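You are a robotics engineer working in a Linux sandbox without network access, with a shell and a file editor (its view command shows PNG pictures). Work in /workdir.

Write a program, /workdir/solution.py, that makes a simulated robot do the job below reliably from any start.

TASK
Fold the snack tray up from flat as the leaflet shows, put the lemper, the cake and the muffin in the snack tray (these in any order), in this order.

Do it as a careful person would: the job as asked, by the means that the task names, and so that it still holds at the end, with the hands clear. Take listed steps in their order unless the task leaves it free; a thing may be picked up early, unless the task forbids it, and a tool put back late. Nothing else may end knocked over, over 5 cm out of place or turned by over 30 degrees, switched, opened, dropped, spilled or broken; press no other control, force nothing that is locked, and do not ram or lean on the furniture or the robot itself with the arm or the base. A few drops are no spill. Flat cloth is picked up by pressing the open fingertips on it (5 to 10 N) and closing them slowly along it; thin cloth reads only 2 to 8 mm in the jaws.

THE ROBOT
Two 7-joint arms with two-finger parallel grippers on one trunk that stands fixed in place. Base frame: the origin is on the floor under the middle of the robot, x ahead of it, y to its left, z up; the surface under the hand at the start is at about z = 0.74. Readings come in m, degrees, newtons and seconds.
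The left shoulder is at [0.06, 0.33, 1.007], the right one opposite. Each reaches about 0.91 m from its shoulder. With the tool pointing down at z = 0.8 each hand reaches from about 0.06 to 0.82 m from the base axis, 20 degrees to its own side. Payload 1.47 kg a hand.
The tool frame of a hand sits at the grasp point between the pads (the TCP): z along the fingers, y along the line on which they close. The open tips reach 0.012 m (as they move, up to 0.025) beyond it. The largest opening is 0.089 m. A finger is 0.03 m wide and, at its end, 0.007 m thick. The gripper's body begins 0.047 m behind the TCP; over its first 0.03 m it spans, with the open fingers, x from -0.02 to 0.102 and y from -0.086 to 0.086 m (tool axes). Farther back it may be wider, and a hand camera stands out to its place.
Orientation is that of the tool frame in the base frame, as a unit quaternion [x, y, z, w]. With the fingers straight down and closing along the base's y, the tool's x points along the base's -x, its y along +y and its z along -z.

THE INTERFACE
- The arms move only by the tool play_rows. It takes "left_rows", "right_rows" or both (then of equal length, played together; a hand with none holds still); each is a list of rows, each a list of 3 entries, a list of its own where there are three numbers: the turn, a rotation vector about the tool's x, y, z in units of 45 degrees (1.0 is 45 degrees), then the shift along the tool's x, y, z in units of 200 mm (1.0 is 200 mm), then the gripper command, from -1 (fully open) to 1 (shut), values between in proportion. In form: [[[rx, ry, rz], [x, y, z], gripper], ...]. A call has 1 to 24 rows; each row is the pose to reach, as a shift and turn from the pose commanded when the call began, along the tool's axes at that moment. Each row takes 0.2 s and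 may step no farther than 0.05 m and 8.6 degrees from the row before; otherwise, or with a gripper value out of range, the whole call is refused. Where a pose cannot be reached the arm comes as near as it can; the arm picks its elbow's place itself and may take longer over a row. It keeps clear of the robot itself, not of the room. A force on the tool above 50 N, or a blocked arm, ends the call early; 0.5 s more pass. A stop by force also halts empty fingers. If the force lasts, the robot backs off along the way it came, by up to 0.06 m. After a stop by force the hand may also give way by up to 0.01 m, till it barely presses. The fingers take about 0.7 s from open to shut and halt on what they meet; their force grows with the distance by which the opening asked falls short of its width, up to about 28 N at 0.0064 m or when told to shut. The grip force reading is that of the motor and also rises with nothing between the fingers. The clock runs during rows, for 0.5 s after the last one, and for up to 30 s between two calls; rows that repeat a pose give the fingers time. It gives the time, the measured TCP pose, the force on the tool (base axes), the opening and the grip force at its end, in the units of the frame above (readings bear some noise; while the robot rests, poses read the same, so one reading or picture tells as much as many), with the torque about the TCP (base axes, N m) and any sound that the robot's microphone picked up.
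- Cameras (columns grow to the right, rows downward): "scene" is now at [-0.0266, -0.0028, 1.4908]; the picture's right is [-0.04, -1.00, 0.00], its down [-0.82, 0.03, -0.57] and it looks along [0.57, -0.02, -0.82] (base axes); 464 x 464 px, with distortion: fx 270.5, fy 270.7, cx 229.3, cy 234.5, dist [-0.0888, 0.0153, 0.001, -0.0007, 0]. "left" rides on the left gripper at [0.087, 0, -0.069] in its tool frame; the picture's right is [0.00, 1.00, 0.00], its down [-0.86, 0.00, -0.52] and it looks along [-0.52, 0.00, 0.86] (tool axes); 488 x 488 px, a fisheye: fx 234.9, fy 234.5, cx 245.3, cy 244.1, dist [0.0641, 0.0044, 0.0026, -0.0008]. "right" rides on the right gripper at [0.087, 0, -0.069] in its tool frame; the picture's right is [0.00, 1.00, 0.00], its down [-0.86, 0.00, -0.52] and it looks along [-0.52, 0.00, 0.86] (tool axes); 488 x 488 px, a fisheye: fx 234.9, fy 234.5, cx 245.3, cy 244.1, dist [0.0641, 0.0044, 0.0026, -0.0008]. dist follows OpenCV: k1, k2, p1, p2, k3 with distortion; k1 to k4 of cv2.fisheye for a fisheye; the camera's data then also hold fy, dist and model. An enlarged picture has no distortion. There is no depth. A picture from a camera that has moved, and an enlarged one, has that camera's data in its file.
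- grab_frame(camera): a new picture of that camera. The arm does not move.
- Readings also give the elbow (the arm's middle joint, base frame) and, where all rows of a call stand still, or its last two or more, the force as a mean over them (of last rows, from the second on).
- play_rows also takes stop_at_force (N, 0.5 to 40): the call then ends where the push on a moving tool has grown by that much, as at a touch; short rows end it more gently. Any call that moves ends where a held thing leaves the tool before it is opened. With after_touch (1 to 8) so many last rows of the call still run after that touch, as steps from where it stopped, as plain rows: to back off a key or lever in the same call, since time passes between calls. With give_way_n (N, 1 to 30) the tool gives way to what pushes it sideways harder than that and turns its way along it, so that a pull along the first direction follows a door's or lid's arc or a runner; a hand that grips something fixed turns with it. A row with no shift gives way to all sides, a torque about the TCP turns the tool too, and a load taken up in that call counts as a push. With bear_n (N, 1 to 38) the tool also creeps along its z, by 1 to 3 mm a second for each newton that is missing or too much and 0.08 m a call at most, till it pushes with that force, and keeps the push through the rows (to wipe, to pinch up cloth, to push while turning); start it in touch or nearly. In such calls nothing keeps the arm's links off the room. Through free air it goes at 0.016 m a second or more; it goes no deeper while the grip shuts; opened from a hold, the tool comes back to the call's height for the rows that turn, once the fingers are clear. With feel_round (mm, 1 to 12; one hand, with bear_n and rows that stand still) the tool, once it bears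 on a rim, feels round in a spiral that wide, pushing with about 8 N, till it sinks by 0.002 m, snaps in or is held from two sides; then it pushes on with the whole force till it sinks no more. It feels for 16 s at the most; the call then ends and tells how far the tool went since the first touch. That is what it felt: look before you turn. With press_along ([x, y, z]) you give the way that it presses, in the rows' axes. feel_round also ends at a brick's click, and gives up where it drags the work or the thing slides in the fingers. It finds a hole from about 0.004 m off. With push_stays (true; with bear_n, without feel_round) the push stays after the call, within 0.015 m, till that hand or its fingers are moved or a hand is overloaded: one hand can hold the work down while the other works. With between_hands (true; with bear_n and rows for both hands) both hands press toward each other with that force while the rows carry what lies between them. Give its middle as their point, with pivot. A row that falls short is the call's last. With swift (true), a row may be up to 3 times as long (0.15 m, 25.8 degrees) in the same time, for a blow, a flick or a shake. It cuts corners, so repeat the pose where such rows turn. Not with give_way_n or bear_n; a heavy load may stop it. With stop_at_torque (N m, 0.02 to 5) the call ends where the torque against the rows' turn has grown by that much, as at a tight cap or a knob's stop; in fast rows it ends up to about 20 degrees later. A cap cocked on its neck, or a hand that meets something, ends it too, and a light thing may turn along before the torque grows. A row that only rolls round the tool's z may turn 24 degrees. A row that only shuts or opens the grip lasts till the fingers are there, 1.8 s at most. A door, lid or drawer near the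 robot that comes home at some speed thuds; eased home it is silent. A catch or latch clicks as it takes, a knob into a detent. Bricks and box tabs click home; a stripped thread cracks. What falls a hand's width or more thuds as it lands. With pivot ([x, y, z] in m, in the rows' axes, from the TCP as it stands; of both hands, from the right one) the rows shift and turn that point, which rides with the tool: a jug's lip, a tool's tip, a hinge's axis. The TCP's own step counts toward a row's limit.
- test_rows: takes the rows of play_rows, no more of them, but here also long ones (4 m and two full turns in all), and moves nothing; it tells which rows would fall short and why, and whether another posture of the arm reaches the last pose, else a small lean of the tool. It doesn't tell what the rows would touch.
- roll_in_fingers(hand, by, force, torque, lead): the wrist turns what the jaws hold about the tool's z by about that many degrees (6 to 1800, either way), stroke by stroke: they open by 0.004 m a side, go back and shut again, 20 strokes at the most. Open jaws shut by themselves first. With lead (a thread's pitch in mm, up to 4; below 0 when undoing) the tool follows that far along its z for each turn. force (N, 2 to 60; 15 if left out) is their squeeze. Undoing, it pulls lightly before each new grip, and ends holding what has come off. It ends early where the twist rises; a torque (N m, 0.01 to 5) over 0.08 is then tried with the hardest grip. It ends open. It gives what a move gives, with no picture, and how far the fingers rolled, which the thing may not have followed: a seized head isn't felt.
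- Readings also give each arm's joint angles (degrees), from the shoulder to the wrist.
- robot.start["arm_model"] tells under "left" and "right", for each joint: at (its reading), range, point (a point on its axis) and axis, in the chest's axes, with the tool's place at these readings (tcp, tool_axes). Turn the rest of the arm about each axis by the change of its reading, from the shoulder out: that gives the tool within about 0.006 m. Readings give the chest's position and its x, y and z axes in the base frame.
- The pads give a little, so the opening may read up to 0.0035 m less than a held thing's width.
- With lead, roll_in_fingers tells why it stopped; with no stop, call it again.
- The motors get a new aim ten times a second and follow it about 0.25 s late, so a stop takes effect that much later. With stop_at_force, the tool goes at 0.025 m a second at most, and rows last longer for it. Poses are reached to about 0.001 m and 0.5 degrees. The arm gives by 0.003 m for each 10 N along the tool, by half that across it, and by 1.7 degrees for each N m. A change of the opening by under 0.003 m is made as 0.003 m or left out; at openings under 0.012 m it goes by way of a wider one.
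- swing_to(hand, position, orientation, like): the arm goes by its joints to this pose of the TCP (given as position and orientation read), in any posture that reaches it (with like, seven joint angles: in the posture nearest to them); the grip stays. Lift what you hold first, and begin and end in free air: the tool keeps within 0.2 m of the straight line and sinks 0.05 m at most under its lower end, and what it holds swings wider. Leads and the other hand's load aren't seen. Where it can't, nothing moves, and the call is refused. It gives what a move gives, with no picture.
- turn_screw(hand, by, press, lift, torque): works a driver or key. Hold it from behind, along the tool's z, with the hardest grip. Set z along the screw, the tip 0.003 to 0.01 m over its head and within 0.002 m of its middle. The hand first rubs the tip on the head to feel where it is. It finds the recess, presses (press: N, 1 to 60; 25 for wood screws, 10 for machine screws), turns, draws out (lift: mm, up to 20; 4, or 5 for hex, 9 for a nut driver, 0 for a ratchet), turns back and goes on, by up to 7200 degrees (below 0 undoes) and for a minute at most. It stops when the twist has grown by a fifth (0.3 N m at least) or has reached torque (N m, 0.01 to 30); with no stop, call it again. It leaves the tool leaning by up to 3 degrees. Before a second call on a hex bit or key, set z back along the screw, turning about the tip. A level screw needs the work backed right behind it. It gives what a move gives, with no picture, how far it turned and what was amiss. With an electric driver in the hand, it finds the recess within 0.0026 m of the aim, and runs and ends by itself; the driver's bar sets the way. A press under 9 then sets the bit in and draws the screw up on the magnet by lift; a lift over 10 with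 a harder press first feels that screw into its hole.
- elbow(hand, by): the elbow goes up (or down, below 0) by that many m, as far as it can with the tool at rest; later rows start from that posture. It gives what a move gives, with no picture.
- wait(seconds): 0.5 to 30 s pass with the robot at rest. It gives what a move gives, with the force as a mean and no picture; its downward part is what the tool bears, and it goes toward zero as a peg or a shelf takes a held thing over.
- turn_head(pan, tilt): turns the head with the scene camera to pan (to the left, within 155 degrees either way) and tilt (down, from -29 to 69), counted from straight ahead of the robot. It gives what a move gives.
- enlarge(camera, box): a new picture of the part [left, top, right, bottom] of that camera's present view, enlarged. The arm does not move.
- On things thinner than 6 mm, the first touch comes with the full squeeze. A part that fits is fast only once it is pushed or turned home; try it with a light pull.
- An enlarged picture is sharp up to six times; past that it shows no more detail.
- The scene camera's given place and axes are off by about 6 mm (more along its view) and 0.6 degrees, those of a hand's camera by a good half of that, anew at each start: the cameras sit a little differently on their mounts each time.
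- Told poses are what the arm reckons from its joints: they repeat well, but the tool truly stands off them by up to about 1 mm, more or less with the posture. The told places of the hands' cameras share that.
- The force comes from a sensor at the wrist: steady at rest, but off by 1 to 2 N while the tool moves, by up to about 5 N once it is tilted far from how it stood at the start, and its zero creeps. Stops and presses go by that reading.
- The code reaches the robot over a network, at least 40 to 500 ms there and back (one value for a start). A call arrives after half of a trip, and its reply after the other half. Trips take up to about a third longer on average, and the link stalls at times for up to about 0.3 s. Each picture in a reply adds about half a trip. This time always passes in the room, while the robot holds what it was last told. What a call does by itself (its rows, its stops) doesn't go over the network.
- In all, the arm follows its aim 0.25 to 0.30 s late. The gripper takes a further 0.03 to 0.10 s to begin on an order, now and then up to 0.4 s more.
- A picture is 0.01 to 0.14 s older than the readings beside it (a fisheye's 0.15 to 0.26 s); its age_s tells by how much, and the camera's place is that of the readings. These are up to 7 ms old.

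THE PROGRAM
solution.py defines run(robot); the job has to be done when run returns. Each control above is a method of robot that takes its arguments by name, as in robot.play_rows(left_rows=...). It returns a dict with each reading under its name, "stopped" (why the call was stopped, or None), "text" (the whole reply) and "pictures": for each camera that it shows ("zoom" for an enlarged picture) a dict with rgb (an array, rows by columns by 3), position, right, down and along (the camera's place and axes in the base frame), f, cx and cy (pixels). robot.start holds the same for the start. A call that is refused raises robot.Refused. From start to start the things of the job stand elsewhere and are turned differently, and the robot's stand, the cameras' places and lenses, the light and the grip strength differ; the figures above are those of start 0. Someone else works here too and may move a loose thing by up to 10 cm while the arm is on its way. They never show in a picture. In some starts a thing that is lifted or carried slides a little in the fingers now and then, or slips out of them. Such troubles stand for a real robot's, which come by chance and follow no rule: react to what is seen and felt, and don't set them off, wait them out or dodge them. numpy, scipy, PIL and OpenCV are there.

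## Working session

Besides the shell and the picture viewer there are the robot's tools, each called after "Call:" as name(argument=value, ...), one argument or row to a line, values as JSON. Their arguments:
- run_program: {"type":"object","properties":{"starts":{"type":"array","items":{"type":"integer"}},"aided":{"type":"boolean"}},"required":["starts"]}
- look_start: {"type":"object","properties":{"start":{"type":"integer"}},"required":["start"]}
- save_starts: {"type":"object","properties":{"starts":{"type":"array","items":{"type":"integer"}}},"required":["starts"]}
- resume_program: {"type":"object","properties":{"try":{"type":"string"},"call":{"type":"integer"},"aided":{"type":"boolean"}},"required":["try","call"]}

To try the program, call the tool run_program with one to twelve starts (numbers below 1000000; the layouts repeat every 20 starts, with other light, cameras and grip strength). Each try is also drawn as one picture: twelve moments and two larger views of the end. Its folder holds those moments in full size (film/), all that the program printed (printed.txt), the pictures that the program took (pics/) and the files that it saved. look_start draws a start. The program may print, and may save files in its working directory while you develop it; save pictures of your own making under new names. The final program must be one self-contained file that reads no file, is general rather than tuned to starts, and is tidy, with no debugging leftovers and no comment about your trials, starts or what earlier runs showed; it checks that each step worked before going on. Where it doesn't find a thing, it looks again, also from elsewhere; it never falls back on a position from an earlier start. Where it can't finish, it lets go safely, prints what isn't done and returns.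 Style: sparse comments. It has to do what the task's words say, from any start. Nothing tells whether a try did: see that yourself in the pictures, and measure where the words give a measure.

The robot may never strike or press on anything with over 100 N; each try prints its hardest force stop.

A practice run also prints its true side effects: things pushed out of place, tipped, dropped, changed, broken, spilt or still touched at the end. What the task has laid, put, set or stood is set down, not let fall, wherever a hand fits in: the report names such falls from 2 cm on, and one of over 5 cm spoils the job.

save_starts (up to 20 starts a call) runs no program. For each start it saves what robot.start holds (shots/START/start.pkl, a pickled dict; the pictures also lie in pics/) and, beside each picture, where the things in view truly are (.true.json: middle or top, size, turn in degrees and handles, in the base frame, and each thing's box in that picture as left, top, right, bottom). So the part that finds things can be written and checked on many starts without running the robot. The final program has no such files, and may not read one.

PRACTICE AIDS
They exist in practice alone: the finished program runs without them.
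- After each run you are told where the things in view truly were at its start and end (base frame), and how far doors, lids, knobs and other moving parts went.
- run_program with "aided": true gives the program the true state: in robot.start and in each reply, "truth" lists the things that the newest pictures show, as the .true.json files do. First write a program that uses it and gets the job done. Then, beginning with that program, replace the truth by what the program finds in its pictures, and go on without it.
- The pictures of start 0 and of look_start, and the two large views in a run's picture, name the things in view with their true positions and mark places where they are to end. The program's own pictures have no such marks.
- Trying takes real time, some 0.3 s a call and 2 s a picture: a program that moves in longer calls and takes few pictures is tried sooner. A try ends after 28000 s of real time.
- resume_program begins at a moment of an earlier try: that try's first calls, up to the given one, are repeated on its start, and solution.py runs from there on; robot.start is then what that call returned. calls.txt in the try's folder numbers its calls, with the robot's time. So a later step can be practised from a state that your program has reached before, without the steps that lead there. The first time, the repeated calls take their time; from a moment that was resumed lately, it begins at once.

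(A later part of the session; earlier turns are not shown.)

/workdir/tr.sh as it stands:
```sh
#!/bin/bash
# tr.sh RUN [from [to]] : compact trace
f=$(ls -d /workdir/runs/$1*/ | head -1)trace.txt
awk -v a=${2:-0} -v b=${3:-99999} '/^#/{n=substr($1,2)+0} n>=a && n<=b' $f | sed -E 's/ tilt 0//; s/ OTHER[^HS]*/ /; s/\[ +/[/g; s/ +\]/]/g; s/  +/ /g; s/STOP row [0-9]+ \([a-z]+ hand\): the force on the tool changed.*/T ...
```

Call:
resume_program(
  try="059_start19",
  call=65,
  aided=true,
)

```text
start 19: the program ran to its end; ended at 171 s after 34 calls; force stops 1, the hardest at 50 N; side effects: st box is still touched; picture: runs/060_start19/film.png
truly, at the start (base frame, m): snack tray middle [0.466, 0.257, 0.741], turned -61.0 degrees; lemper middle [0.403, -0.128, 0.766], turned 59.0 degrees; snack tray inside top [0.469, 0.259, 0.743], turned -61.0 degrees; cake middle [0.442, -0.061, 0.765], turned -26.0 degrees; muffin middle [0.48, 0.006, 0.767], turned -29.0 degrees; cake board middle [0.442, -0.061, 0.744], turned -29.0 degrees; snack tray front wall middle [0.395, 0.218, 0.741], turned to -0.0 degrees (shut 90.0, open 0.0); snack tray left front ear middle [0.338, 0.323, 0.741], turned to -0.0 degrees (shut 90.0, open 0.0); snack tray left outer wall middle [0.406, 0.364, 0.741], turned to 0.0 degrees (shut 90.0, open 0.0); snack tray right front ear middle [0.455, 0.114, 0.741], turned to 0.0 degrees (shut 90.0, open 0.0); snack tray back wall middle [0.536, 0.297, 0.741], turned to -0.0 degrees (shut 90.0, open 0.0); snack tray right outer wall middle [0.525, 0.15, 0.741], turned to 0.0 degrees (shut 90.0, open 0.0); snack tray left wall top middle [0.393, 0.388, 0.741], turned to -0.0 degrees (shut 90.0, open 0.0); snack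 tray right wall top middle [0.539, 0.126, 0.741], turned to -0.0 degrees (shut 90.0, open 0.0); snack tray left inner wall middle [0.38, 0.412, 0.741], turned to -0.0 degrees (shut 90.0, open 0.0); sieve disc middle [0.645, -0.285, 0.75], turned -90.0 degrees
truly, at the end (base frame, m): snack tray middle [0.425, 0.304, 0.741], turned -97.0 degrees; lemper middle [0.403, -0.128, 0.766], turned 59.0 degrees; snack tray inside top [0.429, 0.303, 0.743], turned -97.0 degrees; cake middle [0.442, -0.061, 0.765], turned -26.0 degrees; muffin middle [0.48, 0.006, 0.767], turned -29.0 degrees; snack tray front wall middle [0.369, 0.31, 0.766], turned to 91.5 degrees (shut 90.0, open 0.0); snack tray back wall middle [0.505, 0.294, 0.742], turned to 0.0 degrees (shut 90.0, open 0.0); snack tray left outer wall middle [0.439, 0.425, 0.742], turned to 0.0 degrees (shut 90.0, open 0.0); snack tray left back ear middle [0.517, 0.413, 0.742], turned to 0.1 degrees (shut 90.0, open 0.0); snack tray left front ear middle [0.366, 0.424, 0.765], turned to -41.2 degrees (shut 90.0, open 0.0); snack tray left wall top middle [0.442, 0.453, 0.742], turned to 0.0 degrees (shut 90.0, open 0.0); snack tray right outer wall middle [0.411, 0.182, 0.742], turned to 0.0 degrees (shut 90.0, open 0.0); snack tray right back ear middle [0.49, 0.176, 0.742], turned to 0.0 degrees (shut 90.0, open 0.0); snack tray right front ear middle [0.34, 0.199, 0.765], turned to -41.2 degrees (shut 90.0, open 0.0); snack tray left inner wall middle [0.445, 0.479, 0.742], turned to 0.0 degrees (shut 90.0, open 0.0); snack tray right wall top middle [0.408, 0.155, 0.742], turned to 0.0 degrees (shut 90.0, open 0.0)
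truly, parts that move: snack tray front wall turns from 90 (shut) to 0 (open) degrees: -0 at the start, -0 to 161.4 on the way, 91.5 at the end; snack tray left front ear turns from 90 (shut) to 0 (open) degrees: -0 at the start, -78.9 to -0 on the way, -41.2 at the end; snack tray left outer wall turns from 90 (shut) to 0 (open) degrees: 0 at the start, 0 to 0 on the way, 0 at the end; snack tray right front ear turns from 90 (shut) to 0 (open) degrees: 0 at the start, -78.9 to 0 on the way, -41.2 at the end; snack tray back wall turns from 90 (shut) to 0 (open) degrees: -0 at the start, -0 to -0 on the way, 0 at the end; snack tray right outer wall turns from 90 (shut) to 0 (open) degrees: 0 at the start, 0 to 0 on the way, 0 at the end; snack tray left wall top turns from 90 (shut) to 0 (open) degrees: -0 at the start, -0 to -0 on the way, 0 at the end; snack tray right wall top turns from 90 (shut) to 0 (open) degrees: -0 at the start, -0 to -0 on the way, 0 at the end
stopped in row 6 (left hand): the force on the tool passed its limit at 50 N (the readings are from after the stop); the commanded pose is now the measured one
```

```bash
cd /workdir && ./tr.sh 060_start19 | sed -E 's/ L 0.*0\/-?0//; s/work.wall//' | cut -c1-220 | grep -v bear
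```

```text
 elbows [0.0669,0.334,1.3049] [0.1109,-0.2631,1.2928] [-38.8,-8.7,1.4,136.3,0.3,52.3,-23.6]
#1 108.4 L [262.4 77.9 145.2] w0.0 F[-0.2,0.0,-0.2] q[42,-34,-73,134,-37,63,6] | [0.425 0.303 83.] W 0/0
 elbows [-0.019,0.4702,1.258] [0.1109,-0.2631,1.2928] [42.4,-34.4,-72.8,134.2,-37.4,62.8,6.1]
#2 111.7 wall.__init__.travel L [4.8 -15. 17.1] w0.0 F[-0.1,-0.3,-0.1] q[92,-44,-106,141,-28,40,1] | [0.425 0.303 83.] W 0/0
#3 113.8 wall.__init__.land.lower L [5.6 -13.8 4.8] w0.0 F[-0.3,0.4,1.1] q[94,-45,-109,141,-29,38,2] | [0.426 0.302 83.] W 0/0 TOUCH
#7 121.1 wall.look.travel R [-40.7 79.9 105.7] w34.7 F[0.0,0.0,0.1] q[67,45,-4,68,2,67,161] | [0.424 0.303 83.] W 0/0 
 FIT @9 err [1. 0.1] 0.4 agree 0.93 moved 2.1 seen W 0/0
#10 124.7 wall.lift_edge.travel R [-14.5 93.8 16.7] w34.7 F[0.0,-0.1,0.0] q[73,54,-6,68,-2,57,167] | [0.424 0.303 83.] W 0/0 
#11 126.8 wall.lift_edge.land.lower R [-15.1 93.4 3.6] w34.7 F[0.1,0.0,0.3] q[73,55,-6,68,-2,55,167] | [0.424 0.303 83.] W 0/0 TOUCH
#12 129.1 wall.lift_edge R [-14.3 86.1 3.8] w36.0 F[-6.0,-2.9,3.2] q[72,56,-6,66,-2,57,166] | [0.424 0.303 83.] W 0/0 
#22 147.8 wall.lift_edge R [-19.2 87.9 27.2] w35.3 F[0.0,0.3,0.3] q[78,52,-11,71,-7,55,172] | [0.424 0.303 83.] W 24/0 
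#23 149.0 wall R [-65.2 122.8 39.8] w0.0 F[0.0,0.3,-0.1] q[95,42,-26,92,-4,46,174] | [0.424 0.303 83.] W 24/0 
#24 150.5 wall R [-65.1 118.3 8.5] w0.0 F[0.0,-0.2,0.1] q[99,48,-32,92,4,43,170] | [0.424 0.303 83.] W 24/0 
#25 155.4 wall R [-62.7 34. 25.] w0.0 F[-9.4,-3.1,7.1] q[81,50,-26,79,16,53,151] | [0.424 0.303 83.] W 139/0 L -8/0 0/0/0 R -8/0 0/0/0 
#29 163.7 wall R [-68.1 73.7 62.7] w0.0 F[0.2,0.1,-0.2] q[94,44,-33,88,9,50,161] | [0.424 0.303 83.] W 92/0 L -41/0 0/0/0 R -41/0 0/0/0 
#30 164.9 wall.look.travel R [-82.8 11.2 89.5] w0.0 F[0.4,-0.2,0.1] q[76,44,-26,76,19,64,145] | [0.424 0.303 83.] W 92/0 L -41/0 0/0/0 R -41/0 0/0/0 
 FIT @32 err [0.4 0.2] 0.6 agree 0.95 moved 0.8 seen W 93/0 L -42/0 0/0/0 R -40/0 0/0/0 | [0.424 0.303 83.] W 92/0 L -41/0 0/0/0 R -41/0 0/0/0
 SHAPE @32 [0,-1407,-3054,-4149,-4074,-3455]
 FIT @32 err [0.4 0.2] 0.6 agree 0.95 moved 0.8 seen W 93/0 L -42/0 0/0/0 R -40/0 0/0/0 | [0.424 0.303 83.] W 92/0 L -41/0 0/0/0 R -41/0 0/0/0
#33 169.1 wall.aside R [-272.1 10.1 145.4] w0.0 F[0.2,0.1,0.3] q[82,8,-34,119,6,55,146] | [0.424 0.303 83.] W 92/0 L -41/0 0/0/0 R -41/0 0/0/0 
 PRINT stopped in row 6 (left hand): the force on the tool passed its limit at 50 N (the readings are from after the stop); the commanded pose is now the measured one
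 elbows [0.1239,0.546,1.201] [0.1011,-0.251,1.2909] [93.9,-45.2,-109.2,140.5,-28.6,38.7,0.8]
```

```bash
cd /workdir && wc -l src/*.py && cat src/a_base.py src/c_room.py src/d_arms.py
```

```text
   78 src/a_base.py
  279 src/b_vision.py
  101 src/c_room.py
  207 src/d_arms.py
  170 src/e_tray.py
  250 src/f_fold.py
   94 src/g_snack.py
  218 src/h_fill.py
   62 src/i_run.py
  134 src/z_dev.py
 1593 total
"""Fold the snack tray up from its flat blank, then put the lemper, the cake and the muffin in it.

Tray axes: u runs along the tray toward the robot's left, v across it toward the robot.
"""
import re
from collections import namedtuple
from contextlib import suppress

import cv2
import numpy as np
from scipy.optimize import least_squares
from scipy.spatial.transform import Rotation as Rot

TABLE = 0.74
MM = 0.001
UP = np.array([0.0, 0.0, 1.0])
HANDS = ('left', 'right')
SIDE = {'left': 1, 'right': -1}
OTHER = {'left': 'right', 'right': 'left'}
SHOULDER = {hand: np.array([0.06, 0.33 * SIDE[hand], 1.007]) for hand in HANDS}
NEAR, FAR = 1, -1


class Trouble(Exception):
    """A step did not go as planned."""


def unit(v):
    v = np.asarray(v, float)
    return v / np.linalg.norm(v)


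def heading(deg):
    return np.array([np.cos(np.radians(deg)), np.sin(np.radians(deg)), 0.0])


def bearing(v):
    return np.degrees(np.arctan2(v[1], v[0]))


def wrapped(deg):
    return (deg + 180) % 360 - 180


def polar(r, deg):
    return r * heading(deg)[:2]


def rotation(axis, deg):
    return Rot.from_rotvec(unit(axis) * deg, degrees=True).as_matrix()


def angle_between(R, S):
    return np.degrees(Rot.from_matrix(R.T @ S).magnitude())


class Place:
    """Position and heading of a thing on the table; called with millimetres along its own axes."""

    def __init__(self, x, y, yaw):
        self.xyw = np.array([x, y, yaw], float)
        self.centre = np.array([x, y, TABLE])
        self.yaw, self.u, self.v = yaw, heading(yaw), heading(yaw + 90)

    def __call__(self, u, v, z=0.0):
        return self.centre + (self.u * u + self.v * v + UP * z) * MM

    def points(self, local):
        return self.centre + np.asarray(local) @ np.array([self.u, self.v, UP])[:np.shape(local)[-1]] * MM

    def local(self, p):
        return (np.asarray(p) - self.centre) @ np.array([self.u, self.v, UP]).T / MM

    def gap(self, other):
        """How far the middle or an end of the tray lies off its place in `other`, in metres."""
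        return max(np.linalg.norm(self(u, 0) - other(u, 0)) for u in (-100, 100))


# ---------------------------------------------------------------- room to work

def area(corners):
    """Points on the border of a shape and inside it."""
    corners = np.array(corners, float)
    sides = zip(corners, np.roll(corners, -1, 0))
    rim = np.vstack([np.linspace(a, b, int(np.linalg.norm(b - a) / 20) + 1, endpoint=False) for a, b in sides])
    return np.vstack([rim, rim[::2] * 0.7, rim[::4] * 0.35])


class Needs:
    """What a stage of the work asks of the tray's place: bare table, and points that the hands have to reach."""

    def __init__(self, bare, reaches):
        self.bare, self.reaches = area(bare), reaches


BLANK = area([(u * end, v * end) for end in (1, -1)
                for u, v in ((202, 54), (150, 57), (150, 90), (124, 105), (-124, 105), (-150, 90), (-150, 57), (-202, 54))])
WHOLE_BLANK = Needs(
    [(-250, 20), (-205, 60), (-150, 110), (-40, 128), (10, 128), (150, 110), (205, 60), (245, 0), (245, -100),
     (150, -135), (110, -175), (20, -175), (-20, -140), (-150, -135), (-205, -60), (-250, -20)],
    [('left', (122, 115), 0.21, 0.7), ('left', (-95, -145), 0.3, 0.7),
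     ('right', (-122, -115), 0.3, 0.75), ('right', (0, 0), 0.45, 0.74)])
LAST_END = Needs(
    [(-125, 75), (235, 75), (290, 30), (290, -100), (60, -115), (-125, -90)],
    [('left', (98, 0), 0.3, 0.7), ('right', (95, 145), 0.3, 0.71), ('right', (55, 0), 0.3, 0.72)])
FILLING = Needs([(-105, 65), (105, 65), (105, -80), (-105, -80)], [('right', (55, 0), 0.3, 0.72)])


def spread_out(places, local):
    """Tray points (mm) on the table for each row of x, y, yaw."""
    cos, sin = np.cos(np.radians(places[:, 2:])), np.sin(np.radians(places[:, 2:]))
    u, v = np.array(local, float).reshape(-1, 2).T * MM
    return np.dstack([places[:, :1] + cos * u - sin * v, places[:, 1:2] + sin * u + cos * v])


def lack(margin, wanted):
    """A cost that sets in below the wanted margin and is 1 where none is left."""
    return (np.maximum(wanted - margin, 0) / wanted) ** 2


class Room:
    """How far each spot of the table is from its edge and from other things."""

    def __init__(self, view, place, angles):
        self.grid = Grid((0.5, 0.1), (0.45, 0.65), 3 * MM)
        bare = is_table(*view.sample(self.grid.xy)).astype(np.uint8)
        bare |= cv2.dilate(self.grid.paint(outlines(view, place, angles)), disc(4))
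        bare = cv2.morphologyEx(bare, cv2.MORPH_CLOSE, disc(1))
        labels = cv2.connectedComponents(bare)[1]
        bare = (labels == self.grid.read(labels, place.centre)).astype(np.uint8)
        top = self.grid.paint([self.grid.xy[bare > 0]])
        self.to_edge = self.distances(top)
        self.to_things = self.distances(bare | (1 - cv2.erode(top, disc(5))))
        self.shift = np.zeros(2)

    def distances(self, mask):
        inside, outside = (cv2.distanceTransform(m, cv2.DIST_L2, 5) for m in (mask, 1 - mask))
        return (inside - outside) * self.grid.cell

    def margin(self, distances, places, local):
        return self.grid.read(distances, spread_out(places, local) - self.shift).min(1)

    def reach_margin(self, places, hand, point, least, most):
        far = np.linalg.norm(spread_out(places, point)[:, 0] - SHOULDER[hand][:2], axis=1)
        return np.minimum(far - least, most - far)

    def hand_margin(self, places, hand, point):
        return np.min([self.reach_margin(places, hand, point, 0.26, 0.71), self.margin(self.to_edge, places, point) - 0.015,
                       self.margin(self.to_things, places, point) - 0.035], 0)

    def cost(self, places, needs):
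        """Under 0.3 is roomy, over 1 is cramped. One heading keeps the right wrist clear of both its limits."""
        best_heading = bearing((places[:, :2] - SHOULDER['right'][:2]).T) + 43
        cost = lack(self.margin(self.to_things, places, needs.bare), 0.025) + ((places[:, 2] - best_heading) / 20) ** 2
        cost += lack(self.margin(self.to_edge, places, needs.bare), 0.015)
        return cost + sum(lack(self.reach_margin(places, *reach), 0.06) for reach in needs.reaches)

    def better_place(self, place, needs):
        """A place that suits the work clearly better than the present one, or None."""
        ranges = np.arange(0.34, 0.6, 0.008), np.arange(-0.05, 0.37, 0.008), np.arange(75, 115, 3)
        places = np.vstack([place.xyw, np.stack(np.meshgrid(*ranges), -1).reshape(-1, 3)])
        cost = self.cost(places, needs) + np.linalg.norm(places[:, :2] - place.xyw[:2], axis=1)
        return Place(*places[cost.argmin()]) if cost[0] > cost.min() + 0.15 else None

    def route(self, start, goal, outline, grips):
        """Places from start to goal, bowed away from other things, and the least margin of the hands.

        grips lists each hand with its point on the tray."""
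        t = np.linspace(0, 1, int(start.gap(goal) / 0.004) + 8)[:, None]
        best = (np.inf,)
        for dx in np.arange(-4, 5) * 0.015:
            for dy in np.arange(-4, 5) * 0.015:
                places = start.xyw + (goal.xyw - start.xyw) * t + np.sin(np.pi * t) * (dx, dy, 0)
                margin = np.min([self.hand_margin(places, *grip) for grip in grips], 0)
                cost = (lack(self.margin(self.to_things, places, outline), 0.03) + lack(margin, 0.04)).mean()
                best = min(best, (13 * cost + np.hypot(dx, dy), dx, dy, margin.min(), places), key=lambda b: b[0])
        return [Place(*p) for p in best[4]], best[3]


# ---------------------------------------------------------------- arms

Pose = namedtuple('Pose', 'p R width')
WIDEST = 0.089
CLEAR = TABLE + 0.11


def tip_reach(width):
    """How far the fingertips stand beyond the TCP at an opening."""
    return np.sqrt(0.055**2 - (0.491 * width - 0.0083)**2) - 0.0301


def upright(camera):
    """Fingers down, with the hand camera on the given side."""
    return np.column_stack([camera, np.cross(-UP, camera), -UP])


def leaning(R, toward, deg):
    return rotation(np.cross(UP, toward), deg) @ R


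def at_tip(tip, R, width=0.0):
    return Pose(tip - R[:, 2] * tip_reach(width), R, width)


def shifted(pose, by):
    return pose._replace(p=pose.p + by)


def raised(pose, height):
    return shifted(pose, UP * max(height - pose.p[2], 0))


def within_reach(hand, tip, R):
    """R, leaned so that the wrist keeps a distance from the shoulder at which the arm moves freely."""
    away = (tip - R[:, 2] * 0.29 - SHOULDER[hand]) * (1, 1, 0)
    far = np.linalg.norm(away)
    return leaning(R, away, np.clip((np.clip(far, 0.3, 0.68) - far) / 0.005, -18, 18))


def twist(hand, pose):
    """How far the hand camera is turned from the side away from the shoulder."""
    return wrapped(bearing(pose.R[:, 0]) - bearing(pose.p - pose.R[:, 2] * 0.29 - SHOULDER[hand]))


def twisted(hand, p, deg, width):
    return Pose(p, upright(heading(bearing(p - SHOULDER[hand]) + deg)), width)


def steps(start, poses, step=0.04):
    """Rows on straight lines from the start through the poses."""
    out = []
    for a, b in zip([start, *poses], poses):
        turn = Rot.from_matrix(a.R.T @ b.R).as_rotvec()
        n = int(max(np.linalg.norm(b.p - a.p) / step, np.degrees(np.linalg.norm(turn)) / 7.5) - 1e-6) + 1
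        out += [Pose(a.p + (b.p - a.p) * k / n, a.R @ Rot.from_rotvec(turn * k / n).as_matrix(), b.width)
                for k in range(1, n + 1)]
    return out


def row(start, pose):
    turn = Rot.from_matrix(start.R.T @ pose.R).as_rotvec(degrees=True) / 45
    shift = start.R.T @ (pose.p - start.p) / 0.2
    return [turn.tolist(), shift.tolist(), float(np.clip(1 - 2 * pose.width / WIDEST, -1, 1))]


class Arms:
    """Both arms, with the pose that each was last told to take."""

    def __init__(self, robot):
        self.robot, self.reading = robot, robot.start
        self.aim = {hand: self.pose(hand) for hand in HANDS}
        self.middle, self.clicks = 0.15, 0

    def call(self, name, **arguments):
        try:
            reply = getattr(self.robot, name)(**arguments)
        except self.robot.Refused as refusal:
            raise Trouble(f'{name} was refused: {refusal}')
        if 'left_position' in reply:
            self.reading = reply
        self.clicks += str(reply.get('heard')).count('click')
        return reply

    def rest(self):
        """Let the arms settle; a hand that is free is then where it was told to be."""
        self.call('wait', seconds=0.5)
        for hand in HANDS:
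            if np.linalg.norm(self.force(hand)) < 4:
                self.sync(hand)

    def picture(self, camera):
        self.rest()
        return self.call('grab_frame', camera=camera)['pictures'][camera]

    def pose(self, hand):
        position, orientation, width = (self.reading[f'{hand}_{name}'] for name in ('position', 'orientation', 'gripper_width'))
        return Pose(np.array(position), Rot.from_quat(orientation).as_matrix(), width)

    def tip(self, hand):
        pose = self.pose(hand)
        return pose.p + pose.R[:, 2] * tip_reach(pose.width)

    def force(self, hand):
        return np.array(self.reading[f'{hand}_force'])

    def sync(self, hand):
        self.aim[hand] = self.pose(hand)._replace(width=self.aim[hand].width)

    def play(self, plan, **options):
        """Play a list of rows for each hand in the plan. True if a touch ended it."""
        count = max(map(len, plan.values()))
        plan = {hand: poses + poses[-1:] * (count - len(poses)) for hand, poses in plan.items()}
        for first in range(0, count, 24):
            part = {hand: poses[first:first + 24] for hand, poses in plan.items()}
            reply = self.call('play_rows', **options,
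                              **{f'{hand}_rows': [row(self.aim[hand], p) for p in part[hand]] for hand in part})
            stop = reply['stopped'] or ''
            for hand, poses in part.items():
                short = f'{hand} hand out of reach' in reply['text']
                self.aim[hand] = poses[-1]
                if stop or short or 'bear_n' in options:
                    self.sync(hand)
                if short and not stop and np.linalg.norm(self.aim[hand].p - poses[-1].p) > 0.006:
                    raise Trouble(f'the {hand} arm fell short')
            if 'as was asked' in stop:
                return True
            if 'left the tool' in stop:
                rest = first + int(re.search(r'row (\d+)', stop)[1])
                return rest < count and self.play(
                    {hand: steps(self.aim[hand], poses[rest:]) for hand, poses in plan.items()}, **options)
            if stop:
                raise Trouble(stop)
        return False

    def move(self, hand, *poses, step=0.04, **options):
        return self.play({hand: steps(self.aim[hand], poses, step)}, **options)

    def grip(self, hand, width, rows=2):
        self.play({hand: [self.aim[hand]._replace(width=width)] * rows})

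    def bear(self, hand, poses, force, along=-UP):
        """Play rows while pushing with a force, which stays on afterwards."""
        self.play({hand: poses}, bear_n=force, press_along=(self.aim[hand].R.T @ along).tolist(), push_stays=True)

    def lower(self, hand, pose, force=3):
        """Come down to a pose, gently at the end. True if something was touched on the way."""
        near = shifted(pose, UP * 0.014)
        rows = steps(self.aim[hand], [near], 0.005) if self.aim[hand].p[2] > near.p[2] else [self.aim[hand]]
        return self.play({hand: rows + steps(rows[-1], [pose], 0.0025)}, stop_at_force=force)

    def land(self, hand, pose):
        """Come down till the fingers touch what is expected at that pose."""
        if not self.lower(hand, shifted(pose, -UP * 0.006)) or self.aim[hand].p[2] > pose.p[2] + 0.005:
            raise Trouble(f'the {hand} hand did not land where it should')

    def rise(self, hand, height=CLEAR):
        if self.aim[hand].p[2] < height - 0.02:
            self.move(hand, shifted(self.aim[hand], UP * 0.015), step=0.005)
            self.sync(hand)
            self.move(hand, raised(self.aim[hand], height))

    def back_off(self):
        """Let go and lift both hands, last the one that holds the work down."""
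        self.call('wait', seconds=0.5)
        order = sorted(HANDS, key=lambda hand: self.force(hand)[2])
        for hand in order + order[:1]:
            if self.pose(hand).p[2] < CLEAR + 0.03:
                self.sync(hand)
                if 0.002 < self.pose(hand).width < 0.025 and self.aim[hand].p[2] < CLEAR - 0.03:
                    self.grip(hand, 0.04, 3)
                with suppress(Trouble):
                    self.aside(hand)

    def swing(self, hand, pose):
        """Go by the joints, and end with the elbow straight up."""
        joints = [-SIDE[hand] * bearing(pose.p - SHOULDER[hand]), 10, 0, 125, 0, 45, SIDE[hand] * twist(hand, pose)]
        reply = self.call('swing_to', hand=hand, position=pose.p.tolist(),
                          orientation=Rot.from_matrix(pose.R).as_quat().tolist(), like=[float(j) for j in joints])
        self.sync(hand)
        if reply['stopped']:
            raise Trouble(reply['stopped'])

    def aside(self, hand):
        """Withdraw to the hand's own side of the tray."""
        spot = np.array([0.38, self.middle + SIDE[hand] * 0.27, TABLE + 0.17])
        if np.linalg.norm(self.aim[hand].p - spot) > 0.03:
            self.rise(hand)
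            aim = self.aim[hand]
            self.move(hand, twisted(hand, spot, np.clip(twist(hand, aim), -150, 150), aim.width))

    def turn_for(self, hand, pose):
        """Where the wrist has far to turn for a pose, turn it aside, clear of the other hand."""
        if abs(twist(hand, pose) - twist(hand, self.aim[hand])) > 50:
            self.aside(hand)
            self.swing(hand, twisted(hand, self.aim[hand].p, np.clip(twist(hand, pose), -150, 150), 0))

    def travel(self, hand, pose, height=CLEAR):
        """Go to a pose over the top of what is on the table."""
        self.turn_for(hand, pose)
        self.rise(hand, height)
        rows = steps(self.aim[hand], [raised(pose, height)])
        left = rows[-1].p[2] - pose.p[2]
        while left > 1e-4:
            left = max(left - np.clip(left * 0.4, 0.006, 0.03), 0)
            rows.append(shifted(pose, UP * left))
        self.play({hand: rows})
```

```bash
cd /workdir && cat src/e_tray.py src/f_fold.py
```

```text
# ---------------------------------------------------------------- finding and shifting the tray

def slack_of(angles):
    """The folded creases, each with how far its angle may be off."""
    return {crease: 4.0 if angle > 80 else 12.0 for crease, angle in angles.items() if angle}


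class Tray:
    """What is known of the tray: its place, the angles of its creases and the room round it."""

    def __init__(self, arms):
        self.arms, self.angles, self.mounts, self.room = arms, {}, {}, None
        self.place = Place(0.5, 0.15, 90)

    def view(self, camera):
        return View(self.arms.picture(camera), self.mounts.get(camera))

    def settle(self, place):
        self.place, self.arms.middle = place, place.centre[1]

    def survey(self):
        """With the hands out of the way, find the tray and the free table in the head's picture."""
        arms = self.arms
        for hand in HANDS:
            spot = np.array([0.36, 0.52 * SIDE[hand], 1.02])
            if arms.aim[hand].p[2] < 0.95:
                arms.aside(hand)
                arms.move(hand, twisted(hand, spot, twist(hand, arms.aim[hand]), arms.aim[hand].width))
            arms.swing(hand, twisted(hand, spot, -60 * SIDE[hand], 0))
        for pan, tilt in ((0, 55), (20, 55), (-20, 55), (0, 45), (0, 65)):
            arms.call('turn_head', pan=pan, tilt=tilt)
            view = self.view('scene')
            place, score = search_tray(view, Place(0.5, 0.15, 90), self.angles, (0.25, 0.35), range(-90, 90, 5))
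            place, _, agreement = fit_tray([view], place, self.angles, {})
            if score > 1.0 and agreement > 0.5:
                break
        else:
            raise Trouble('the tray was not found')
        self.room = Room(view, place, self.angles)
        self.settle(place)
        if self.look('left', 0, 0, -place.u) > 0.04:
            raise Trouble('the tray was moved')
        self.room.shift = (self.place.centre - place.centre)[:2]

    def measure(self, *views):
        """Refine the place from the hands' views. Returns how far it changed."""
        before = self.place
        place, _, agreement = fit_tray(views, before, self.angles, slack_of(self.angles))
        if agreement < 0.7:
            guess = search_tray(views[0], before, self.angles, 0.13, range(-40, 41, 4))[0]
            other, _, better = fit_tray(views, guess, self.angles, slack_of(self.angles))
            if better > agreement + 0.05:
                place, agreement = other, better
        if agreement < 0.45:
            raise Trouble('the tray does not look as it should')
        self.settle(place)
        return place.gap(before)

    def hover(self, hand, u, v, camera, height=130, width=0.0):
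        point = self.place(u, v, height)
        return Pose(point, within_reach(hand, point, upright(camera)), width)

    def look(self, hand, u, v, camera, width=0.0, shapes=()):
        """Measure the tray from above a point of it. Of the given states of some creases, take on the one seen."""
        self.arms.travel(hand, self.hover(hand, u, v, camera, width=width))
        view = self.view(hand)
        if shapes:
            shapes = [{**self.angles, **shape} for shape in shapes]
            place, _, agreement = fit_tray([view], self.place, shapes[0], slack_of(shapes[0]))
            self.angles = best_shape(view, place if agreement > 0.7 else self.place, shapes)
        return self.measure(view)

    def calibrate(self):
        """Learn how the hand cameras sit from views of the flat blank from several sides."""
        arms, place, pictures = self.arms, self.place, []
        for hand in HANDS:
            arms.aside(hand)
        for hand, cameras in (('right', (place.u, -place.v, -place.u)), ('left', (-place.u, -place.v, place.u))):
            for camera, height in zip(cameras, (150, 190, 130)):
                pose = shifted(self.hover(hand, 30 * SIDE[hand], 0, camera, height), -camera * 0.02)
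                arms.move(hand, pose)
                pictures.append((hand, self.view(hand).pic))
            arms.aside(hand)
        place, mounts, agreement = fit_mounts(pictures, place)
        if agreement < 0.7:
            raise Trouble('the views of the blank do not agree')
        self.mounts.update(mounts)
        self.settle(place)


def notch_pose(place, hand, side, gap, height):
    """A hand's fingers in the notch between an ear and the end flap of the flat blank."""
    tip = place(SIDE[hand] * (163 + gap), SIDE[hand] * side * (70 + gap), height)
    R = upright(-place.u * SIDE[hand])
    return at_tip(tip, within_reach(hand, tip, R) if height > 60 else R, 0.014)


def cage_route(tray, goal):
    """The diagonal of the blank that the hands reach best, the route, and the hands' margin."""
    def route(side):
        grips = [(hand, (SIDE[hand] * 175, SIDE[hand] * side * 82)) for hand in HANDS]
        return side, *tray.room.route(tray.place, goal, BLANK, grips)

    return max(route(1), route(-1), key=lambda plan: plan[2])


def drag_blank(tray, goal):
    """Draw the blank toward the goal under the left hand's fingertips."""
    arms, place = tray.arms, tray.place
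    pose = at_tip(place(0, 0, CARD), upright(-place.u), 0.06)
    arms.travel('left', shifted(pose, UP * 0.014))
    arms.land('left', pose)
    way = goal.centre - place.centre
    end = shifted(arms.aim['left'], unit(way) * min(np.linalg.norm(way), 0.07))
    arms.bear('left', [arms.aim['left']] * 3 + steps(arms.aim['left'], [end], 0.01), 6)
    tray.settle(Place(*(place.centre + (end.p - pose.p) * 0.7)[:2], place.yaw))
    tray.look('left', 0, 0, -place.u)


def shift_blank(tray):
    """Slide the flat blank to a place with room for folding, caged by both hands in opposite notches."""
    arms = tray.arms
    goal = tray.room.better_place(tray.place, WHOLE_BLANK)
    if goal is None:
        return
    for _ in range(2):
        if cage_route(tray, goal)[2] < 0:
            drag_blank(tray, goal)
    side = cage_route(tray, goal)[0]
    for hand in HANDS:
        arms.travel(hand, notch_pose(tray.place, hand, side, 12, 90))
    if tray.measure(*map(tray.view, HANDS)) > 0.02:
        raise Trouble('the blank was moved')
    for hand in HANDS:
        arms.move(hand, notch_pose(tray.place, hand, side, 12, 40), notch_pose(tray.place, hand, side, 12, 14), step=0.02)
        arms.land(hand, notch_pose(tray.place, hand, side, 12, 0))
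    way = [(tray.place, 8), (tray.place, 4)] + [(place, 1) for place in cage_route(tray, goal)[1]] + [(goal, 8)] * 2
    arms.play({hand: [notch_pose(place, hand, side, gap, (arms.tip(hand)[2] - TABLE) / MM) for place, gap in way]
               for hand in HANDS}, bear_n=3)
    arms.play({hand: steps(arms.aim[hand], [notch_pose(goal, hand, side, 8, 90)]) for hand in HANDS})
    tray.settle(goal)
    tray.measure(*map(tray.view, HANDS))


def slide_tray(tray, needs):
    """Take the tray by its finished right end and slide it to a place that suits the next work."""
    arms = tray.arms
    if tray.room.better_place(tray.place, needs) is None:
        return
    tray.survey()
    goal = tray.room.better_place(tray.place, needs)
    if goal is None:
        return

    def grip(place, height, width):
        tip = place(-95, 0, height)
        return at_tip(tip, within_reach('right', tip, upright(place.v)), width)

    arms.aside('left')
    arms.travel('right', grip(tray.place, 70, 0.035))
    if tray.measure(tray.view('right')) > 0.012 or arms.move(
            'right', grip(tray.place, 65, 0.035), grip(tray.place, 28, 0.035), step=0.005, stop_at_force=3):
        raise Trouble("the hand did not get round the tray's end")
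    arms.move('right', *[grip(tray.place, 28, width) for width in (0.022, 0.012, 0.006, 0.006)])
    outline = area([(-100, -58), (-100, 58), (200 if needs is LAST_END else 100, 58), (200 if needs is LAST_END else 100, -58)])
    route = tray.room.route(tray.place, goal, outline, [('right', (-95, 0))])[0]
    arms.play({'right': [grip(place, 28, 0.006) for place in route[1::2] + [goal] * 2]})
    arms.move('right', *[grip(goal, 28, 0.035)] * 3)
    tray.settle(goal)
    tray.look('right', -40, 0, goal.v, 0.035)
# ---------------------------------------------------------------- folding

class Hinge:
    """One hand at a crease. Points are (a, z): millimetres outward from the crease and above it."""

    def __init__(self, arms, hand, origin, out, camera):
        self.arms, self.hand, self.origin, self.out, self.camera = arms, hand, origin, out, camera
        self.sign = np.sign(upright(camera)[:, 1] @ out)

    def pose(self, point, lean, width, offset, across=0):
        """Puts the fingertips' point that lies `offset` outward from their middle at `point`."""
        R = leaning(upright(self.camera), self.out, lean)
        tip = self.origin + (self.out * point[0] + UP * point[1] + self.camera * across) * MM
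        return at_tip(tip - R[:, 1] * self.sign * offset * MM, R, width * MM)

    def outer_pad(self, point, lean, width):
        return self.pose(point, lean, width, width / 2)

    def inner_pad(self, point, lean, width, across):
        return self.pose(point, lean, width, -width / 2, across)

    def knuckle(self, point, lean, width=0, across=0):
        """The back of the inner finger's tip."""
        return self.pose(point, lean, width, -width / 2 - 7, across)

    def pad_at(self, side):
        """Where the outer (1) or the inner (-1) pad's tip is."""
        pose = self.arms.pose(self.hand)
        d = self.arms.tip(self.hand) + pose.R[:, 1] * self.sign * side * pose.width / 2 - self.origin
        return np.array([d @ self.out, d[2]]) / MM

    def lift_edge(self, start, width, force, turns):
        """Press on a flat panel's edge and carry it up round the crease, so that it stays ajar."""
        arms, hand, lean = self.arms, self.hand, 7
        arms.travel(hand, self.outer_pad((start, 13), lean, width))
        arms.land(hand, self.outer_pad((start, -1.5), lean, width))
        arms.move(hand, self.outer_pad((43, self.pad_at(1)[1] - 0.3), lean, width), step=0.0015)
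        arms.bear(hand, [arms.aim[hand]] * 4, min(force, 11), -self.out)
        sideways = np.cross(UP, self.out)
        for turn in turns:
            radius, angle = np.linalg.norm(self.pad_at(1)), bearing(self.pad_at(1))
            if not 40 < radius < 52:
                raise Trouble("the finger lost the card's edge")
            tilt = 2 if turn >= 8 and force > 10 else 0
            rows = [self.outer_pad(polar(radius, angle + turn * k), lean + tilt * k, width) for k in np.arange(1, 6) / 5]
            ease = (arms.aim[hand].p - rows[0].p) @ sideways + np.clip(arms.force(hand) @ sideways / 1200, -0.004, 0.004)
            a, z = polar(1, angle + turn * 0.6)
            arms.bear(hand, [shifted(pose, sideways * ease) for pose in rows], force, -self.out * a - UP * z)
            lean += tilt
        arms.move(hand, self.outer_pad(self.pad_at(1) + (16, 8), lean, width), self.outer_pad((61, 30), lean, width), step=0.004)
        arms.sync(hand)


class Hold:
    """One hand pressing the tray's floor to the table, braced against the push that is to come."""

    def __init__(self, tray, hand, point, camera, lean, force, brace):
        arms = self.arms = tray.arms
        self.hand, self.force, self.shift = hand, force, np.zeros(3)
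        arms.aside(OTHER[hand])
        pose = at_tip(tray.place(*point, CARD), leaning(upright(camera), tray.place.u * SIDE[hand], lean))
        arms.travel(hand, shifted(pose, UP * (0.06 if tray.angles else 0.014)))
        arms.land(hand, shifted(pose, UP * 0.004))
        arms.bear(hand, [arms.aim[hand]] * 6, force)
        for _ in range(2):
            by = (arms.force(hand) - brace) * (1, 1, 0) / 1500
            if np.linalg.norm(by) > MM:
                self.slide(by)

    def slide(self, by):
        aim = self.arms.aim[self.hand]
        self.arms.bear(self.hand, steps(aim, [shifted(aim, by)], 0.004) + [shifted(aim, by)] * 2, self.force)
        self.shift += by

    def release(self):
        if np.linalg.norm(self.shift) > MM:
            self.slide(-self.shift)
        self.arms.rise(self.hand)


def confirm(moved):
    if moved > 0.012:
        raise Trouble('the tray was moved')


def wall_at(side, angle):
    ear = -41 if angle > 45 else 0
    return {('wall', side): angle, ('ear', 1, side): ear, ('ear', -1, side): ear}


def end_at(end, *angles):
    return dict(zip((('outer', end), ('top', end), ('inner', end)), angles))


# Radius, angle and lean of the finger that carries a wall over.
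WALL_ARC = [(44, 12, 20), (43, 20, 20), (41, 30, 20), (39, 40, 20), *[(38, angle, 20) for angle in range(50, 111, 10)],
            (39, 120, 20), (40, 130, 16), (41, 140, 12), (42, 150, 8)]


def fold_wall(tray, side):
    """Raise a long wall and bend it far over, so that it springs back to upright."""
    arms, hand = tray.arms, 'right' if side == NEAR else 'left'
    end, crease = SIDE[hand], ('wall', side)
    out = tray.place.v * side
    hold = Hold(tray, OTHER[hand], (-5 * end, -15 * side), -out, 27, 32, -out * 9.5)
    if crease in tray.angles:
        tray.look(hand, 60 * end, -10 * side, tray.place.u * end, shapes=[wall_at(side, a) for a in (0, 15, 30, 50, 70, 90)])
    confirm(tray.look(hand, 40 * end, 80 * side, tray.place.u * end, 0.035))
    place = tray.place

    def hinge_at(u):
        return Hinge(arms, hand, place(u * end, WALL_CREASE * side, CARD / 2), place.v * side, place.u * end)

    hinge = hinge_at(65)
    if not tray.angles.get(crease):
        tray.angles[crease] = 5
        hinge_at(15).lift_edge(54, 35, 16, (0, 4, 5, 5, 6, 8, 10, 12))
    else:
        arms.travel(hand, hinge.knuckle((60, 40), 20))
    arms.move(hand, *[hinge.knuckle((60, 40), 20)] * 2)
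    arms.move(hand, hinge.knuckle((56, 9), 20), step=0.01)
    arms.move(hand, *[hinge.knuckle(polar(r, angle), lean) for r, angle, lean in WALL_ARC], step=0.007)
    for force in (16, 24, 28):
        inward = hinge.out * np.clip(-33 - hinge.pad_at(1)[0], -4, 4) * MM
        arms.bear(hand, [shifted(arms.aim[hand], inward)] * 5, force)
    arms.move(hand, *[hinge.knuckle(polar(38, a), 10) for a in range(160, 79, -10)],
              hinge.knuckle((15, 37), 15), hinge.knuckle((20, 80), 15))
    tray.look(hand, 80 * end, 20 * side, place.u * end, shapes=[wall_at(side, a) for a in (90, 78, 60, 40, 15, 0)])
    arms.aside(hand)
    hold.release()
    if tray.angles[crease] < 78:
        raise Trouble('the wall does not stand')


EAR_PATH = [(42, -20), (48, -5), (48, 10), (35, 24), (16, 31), (2, 36), (-7, 34), (-15, 27), (-19, 23.5)]


def fold_ears(tray, hand):
    """Sweep both ears of one end inward with the shut fingers, far past square."""
    arms, end = tray.arms, SIDE[hand]
    out = tray.place.u * end
    hold = Hold(tray, OTHER[hand], (-45 * end, 0), -out, 22, 28, out * 3)
    confirm(tray.look(hand, 110 * end, 0, out))
    place = tray.place
    for side in (NEAR, FAR):
        def peg(outward, inward, z=12):
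            tip = place((EAR_CREASE + outward) * end, (WALL_CREASE - inward) * side, z)
            return at_tip(tip, within_reach(hand, tip, upright(place.u * end)))

        arms.travel(hand, peg(28, -58))
        arms.move(hand, *[peg(*point) for point in EAR_PATH], step=0.008)
        arms.move(hand, peg(2, 36), peg(16, 31), peg(36, 30), peg(36, 30, 70), step=0.015)
        tray.angles.update({('ear', end, side): 85, ('wall', side): 85})
    tray.look(hand, 110 * end, 0, out,
              shapes=[{('ear', end, NEAR): a, ('ear', end, FAR): b} for a in (85, 10, -41) for b in (85, 10, -41)])
    arms.aside(hand)
    hold.release()
    if min(tray.angles['ear', end, side] for side in (NEAR, FAR)) < 85:
        raise Trouble('an ear still stands out')


END_STATES = [(90, 90, 90), (0, 0, 0), (0, 8, 8), (10, 15, 12), (25, 25, 20), (35, 35, 35), (60, 50, 50)]


def roll_end(hinge):
    """Stand the end flap up, bend it over the ears and push its inner wall down. It ends between the fingers."""
    arms, hand = hinge.arms, hinge.hand
    arms.move(hand, hinge.knuckle(polar(116, 15), 20))
    arms.move(hand, hinge.knuckle(polar(108, 4), 20), step=0.01)
    free = arms.force(hand)
    arc = [(95, 5), (90, 10), (88, 16), (88, 24), (87, 32), (84, 40), (80, 48)] + [(76, a) for a in range(56, 105, 8)]
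    arms.move(hand, *[hinge.knuckle(polar(*point), 20) for point in arc], step=0.013)
    for point, *grip in (((-25, 74), 19, 28, 5), ((-32, 69), 17, 56, 15), ((-36, 62), 15, 56, 25), ((-37, 55), 15, 56, 31)):
        arms.move(hand, hinge.knuckle(point, *grip), step=0.004)
    if (arms.force(hand) - free)[2] < 1:
        raise Trouble('the end flap slipped off the finger')
    for way in ((((-30, 46), 14, 52), ((-29, 42), 10, 32)), (((-30, 30), 5, 32), ((-31, 20), 0, 33), ((-31, 5), 0, 33))):
        arms.move(hand, *[hinge.inner_pad(*point, 31) for point in way], step=0.004)


def close_on_wall(hinge):
    """Shut the fingers from the inside, rising a little so that the tabs clear the floor."""
    arms, hand = hinge.arms, hinge.hand
    if np.linalg.norm(arms.force(hand)) > 15:
        raise Trouble('the end flap jammed')
    arms.play({hand: [hinge.inner_pad((2 - width, 8.5 - width / 10), 0, width, 31) for width in (29, 25, 21, 17, 13, 13)]})
    arms.move(hand, *[hinge.inner_pad((-3.2, 7), 0, 0, 31)] * 2)
    if not 0.007 < arms.pose(hand).width < 0.0125:
        raise Trouble('the inner wall did not come upright')


def lock_end(hinge):
    """While one hand works the inner wall to and fro, the other presses the wall's top till both tabs click."""
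    arms, hand, helper = hinge.arms, hinge.hand, OTHER[hinge.hand]
    R = leaning(upright(-hinge.camera), -hinge.camera, 27)
    over = hinge.origin + hinge.out * ((arms.pose(hand).p - hinge.origin) @ hinge.out)
    pose = at_tip(over - hinge.camera * 0.047 + UP * 0.06 - R[:, 0] * 0.015, R)
    arms.travel(helper, shifted(pose, UP * 0.02 - hinge.out * 0.06 - hinge.camera * 0.01), CLEAR + 0.01)
    arms.move(helper, pose, step=0.015)

    def press(force):
        ease = np.clip(arms.force(helper) * (1, 1, 0) / 1300, -0.004, 0.004)
        arms.bear(helper, [shifted(arms.aim[helper], ease)] * 4, force)

    press(8)
    for force in (12, 20, 28, 35):
        for width in (0.013, 0):
            if arms.clicks < 2:
                press(force)
            if arms.clicks < 2:
                arms.grip(hand, width, 3)
    press(20)
    arms.grip(hand, 0.035, 3)
    arms.aside(hand)
    arms.aside(helper)


def fold_end(tray, hand):
    arms, end = tray.arms, SIDE[hand]
    out = tray.place.u * end
    hold = Hold(tray, OTHER[hand], (-45 * end, 0), -out, 8 if ('outer', -end) in tray.angles else 22, 28, -out * 4)
    states = [end_at(end, *angles) for angles in END_STATES]
    if ('outer', end) in tray.angles:
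        tray.look(hand, 110 * end, 0, -tray.place.v * end, 0.03, states)
    confirm(tray.look(hand, 160 * end, 0, -tray.place.v * end, 0.03))
    place = tray.place

    def hinge_at(u):
        return Hinge(arms, hand, place(u * end, 0, CARD / 2), place.u * end, -place.v * end)

    hinge, outer = hinge_at(END_CREASE), tray.angles.get(('outer', end), 0)
    if outer < 90:
        tray.angles.update(end_at(end, 10, 15, 12))
        if outer == 0:
            hinge_at(150).lift_edge(57, 30, 8, (5, 6, 8, 8, 8, 9, 9))
        else:
            arms.travel(hand, hinge.knuckle(polar(116, 15), 20))
        arms.clicks = 0
        roll_end(hinge)
    else:
        arms.travel(hand, hinge.inner_pad((-20, 60), 0, 33, 31))
        arms.land(hand, hinge.inner_pad((-20, CARD / 2), 0, 33, 31))
    close_on_wall(hinge)
    hold.release()
    tray.angles.update(end_at(end, 35, 35, 35))
    lock_end(hinge)
    tray.angles.update({crease: 89 for side in (NEAR, FAR) for crease in (('ear', end, side), ('wall', side))})
    tray.look(hand, 60 * end, 0, -place.v * end, 0.035, states)
    if tray.angles['outer', end] < 90 or arms.clicks < 2:
        raise Trouble('the tabs did not click home')
```

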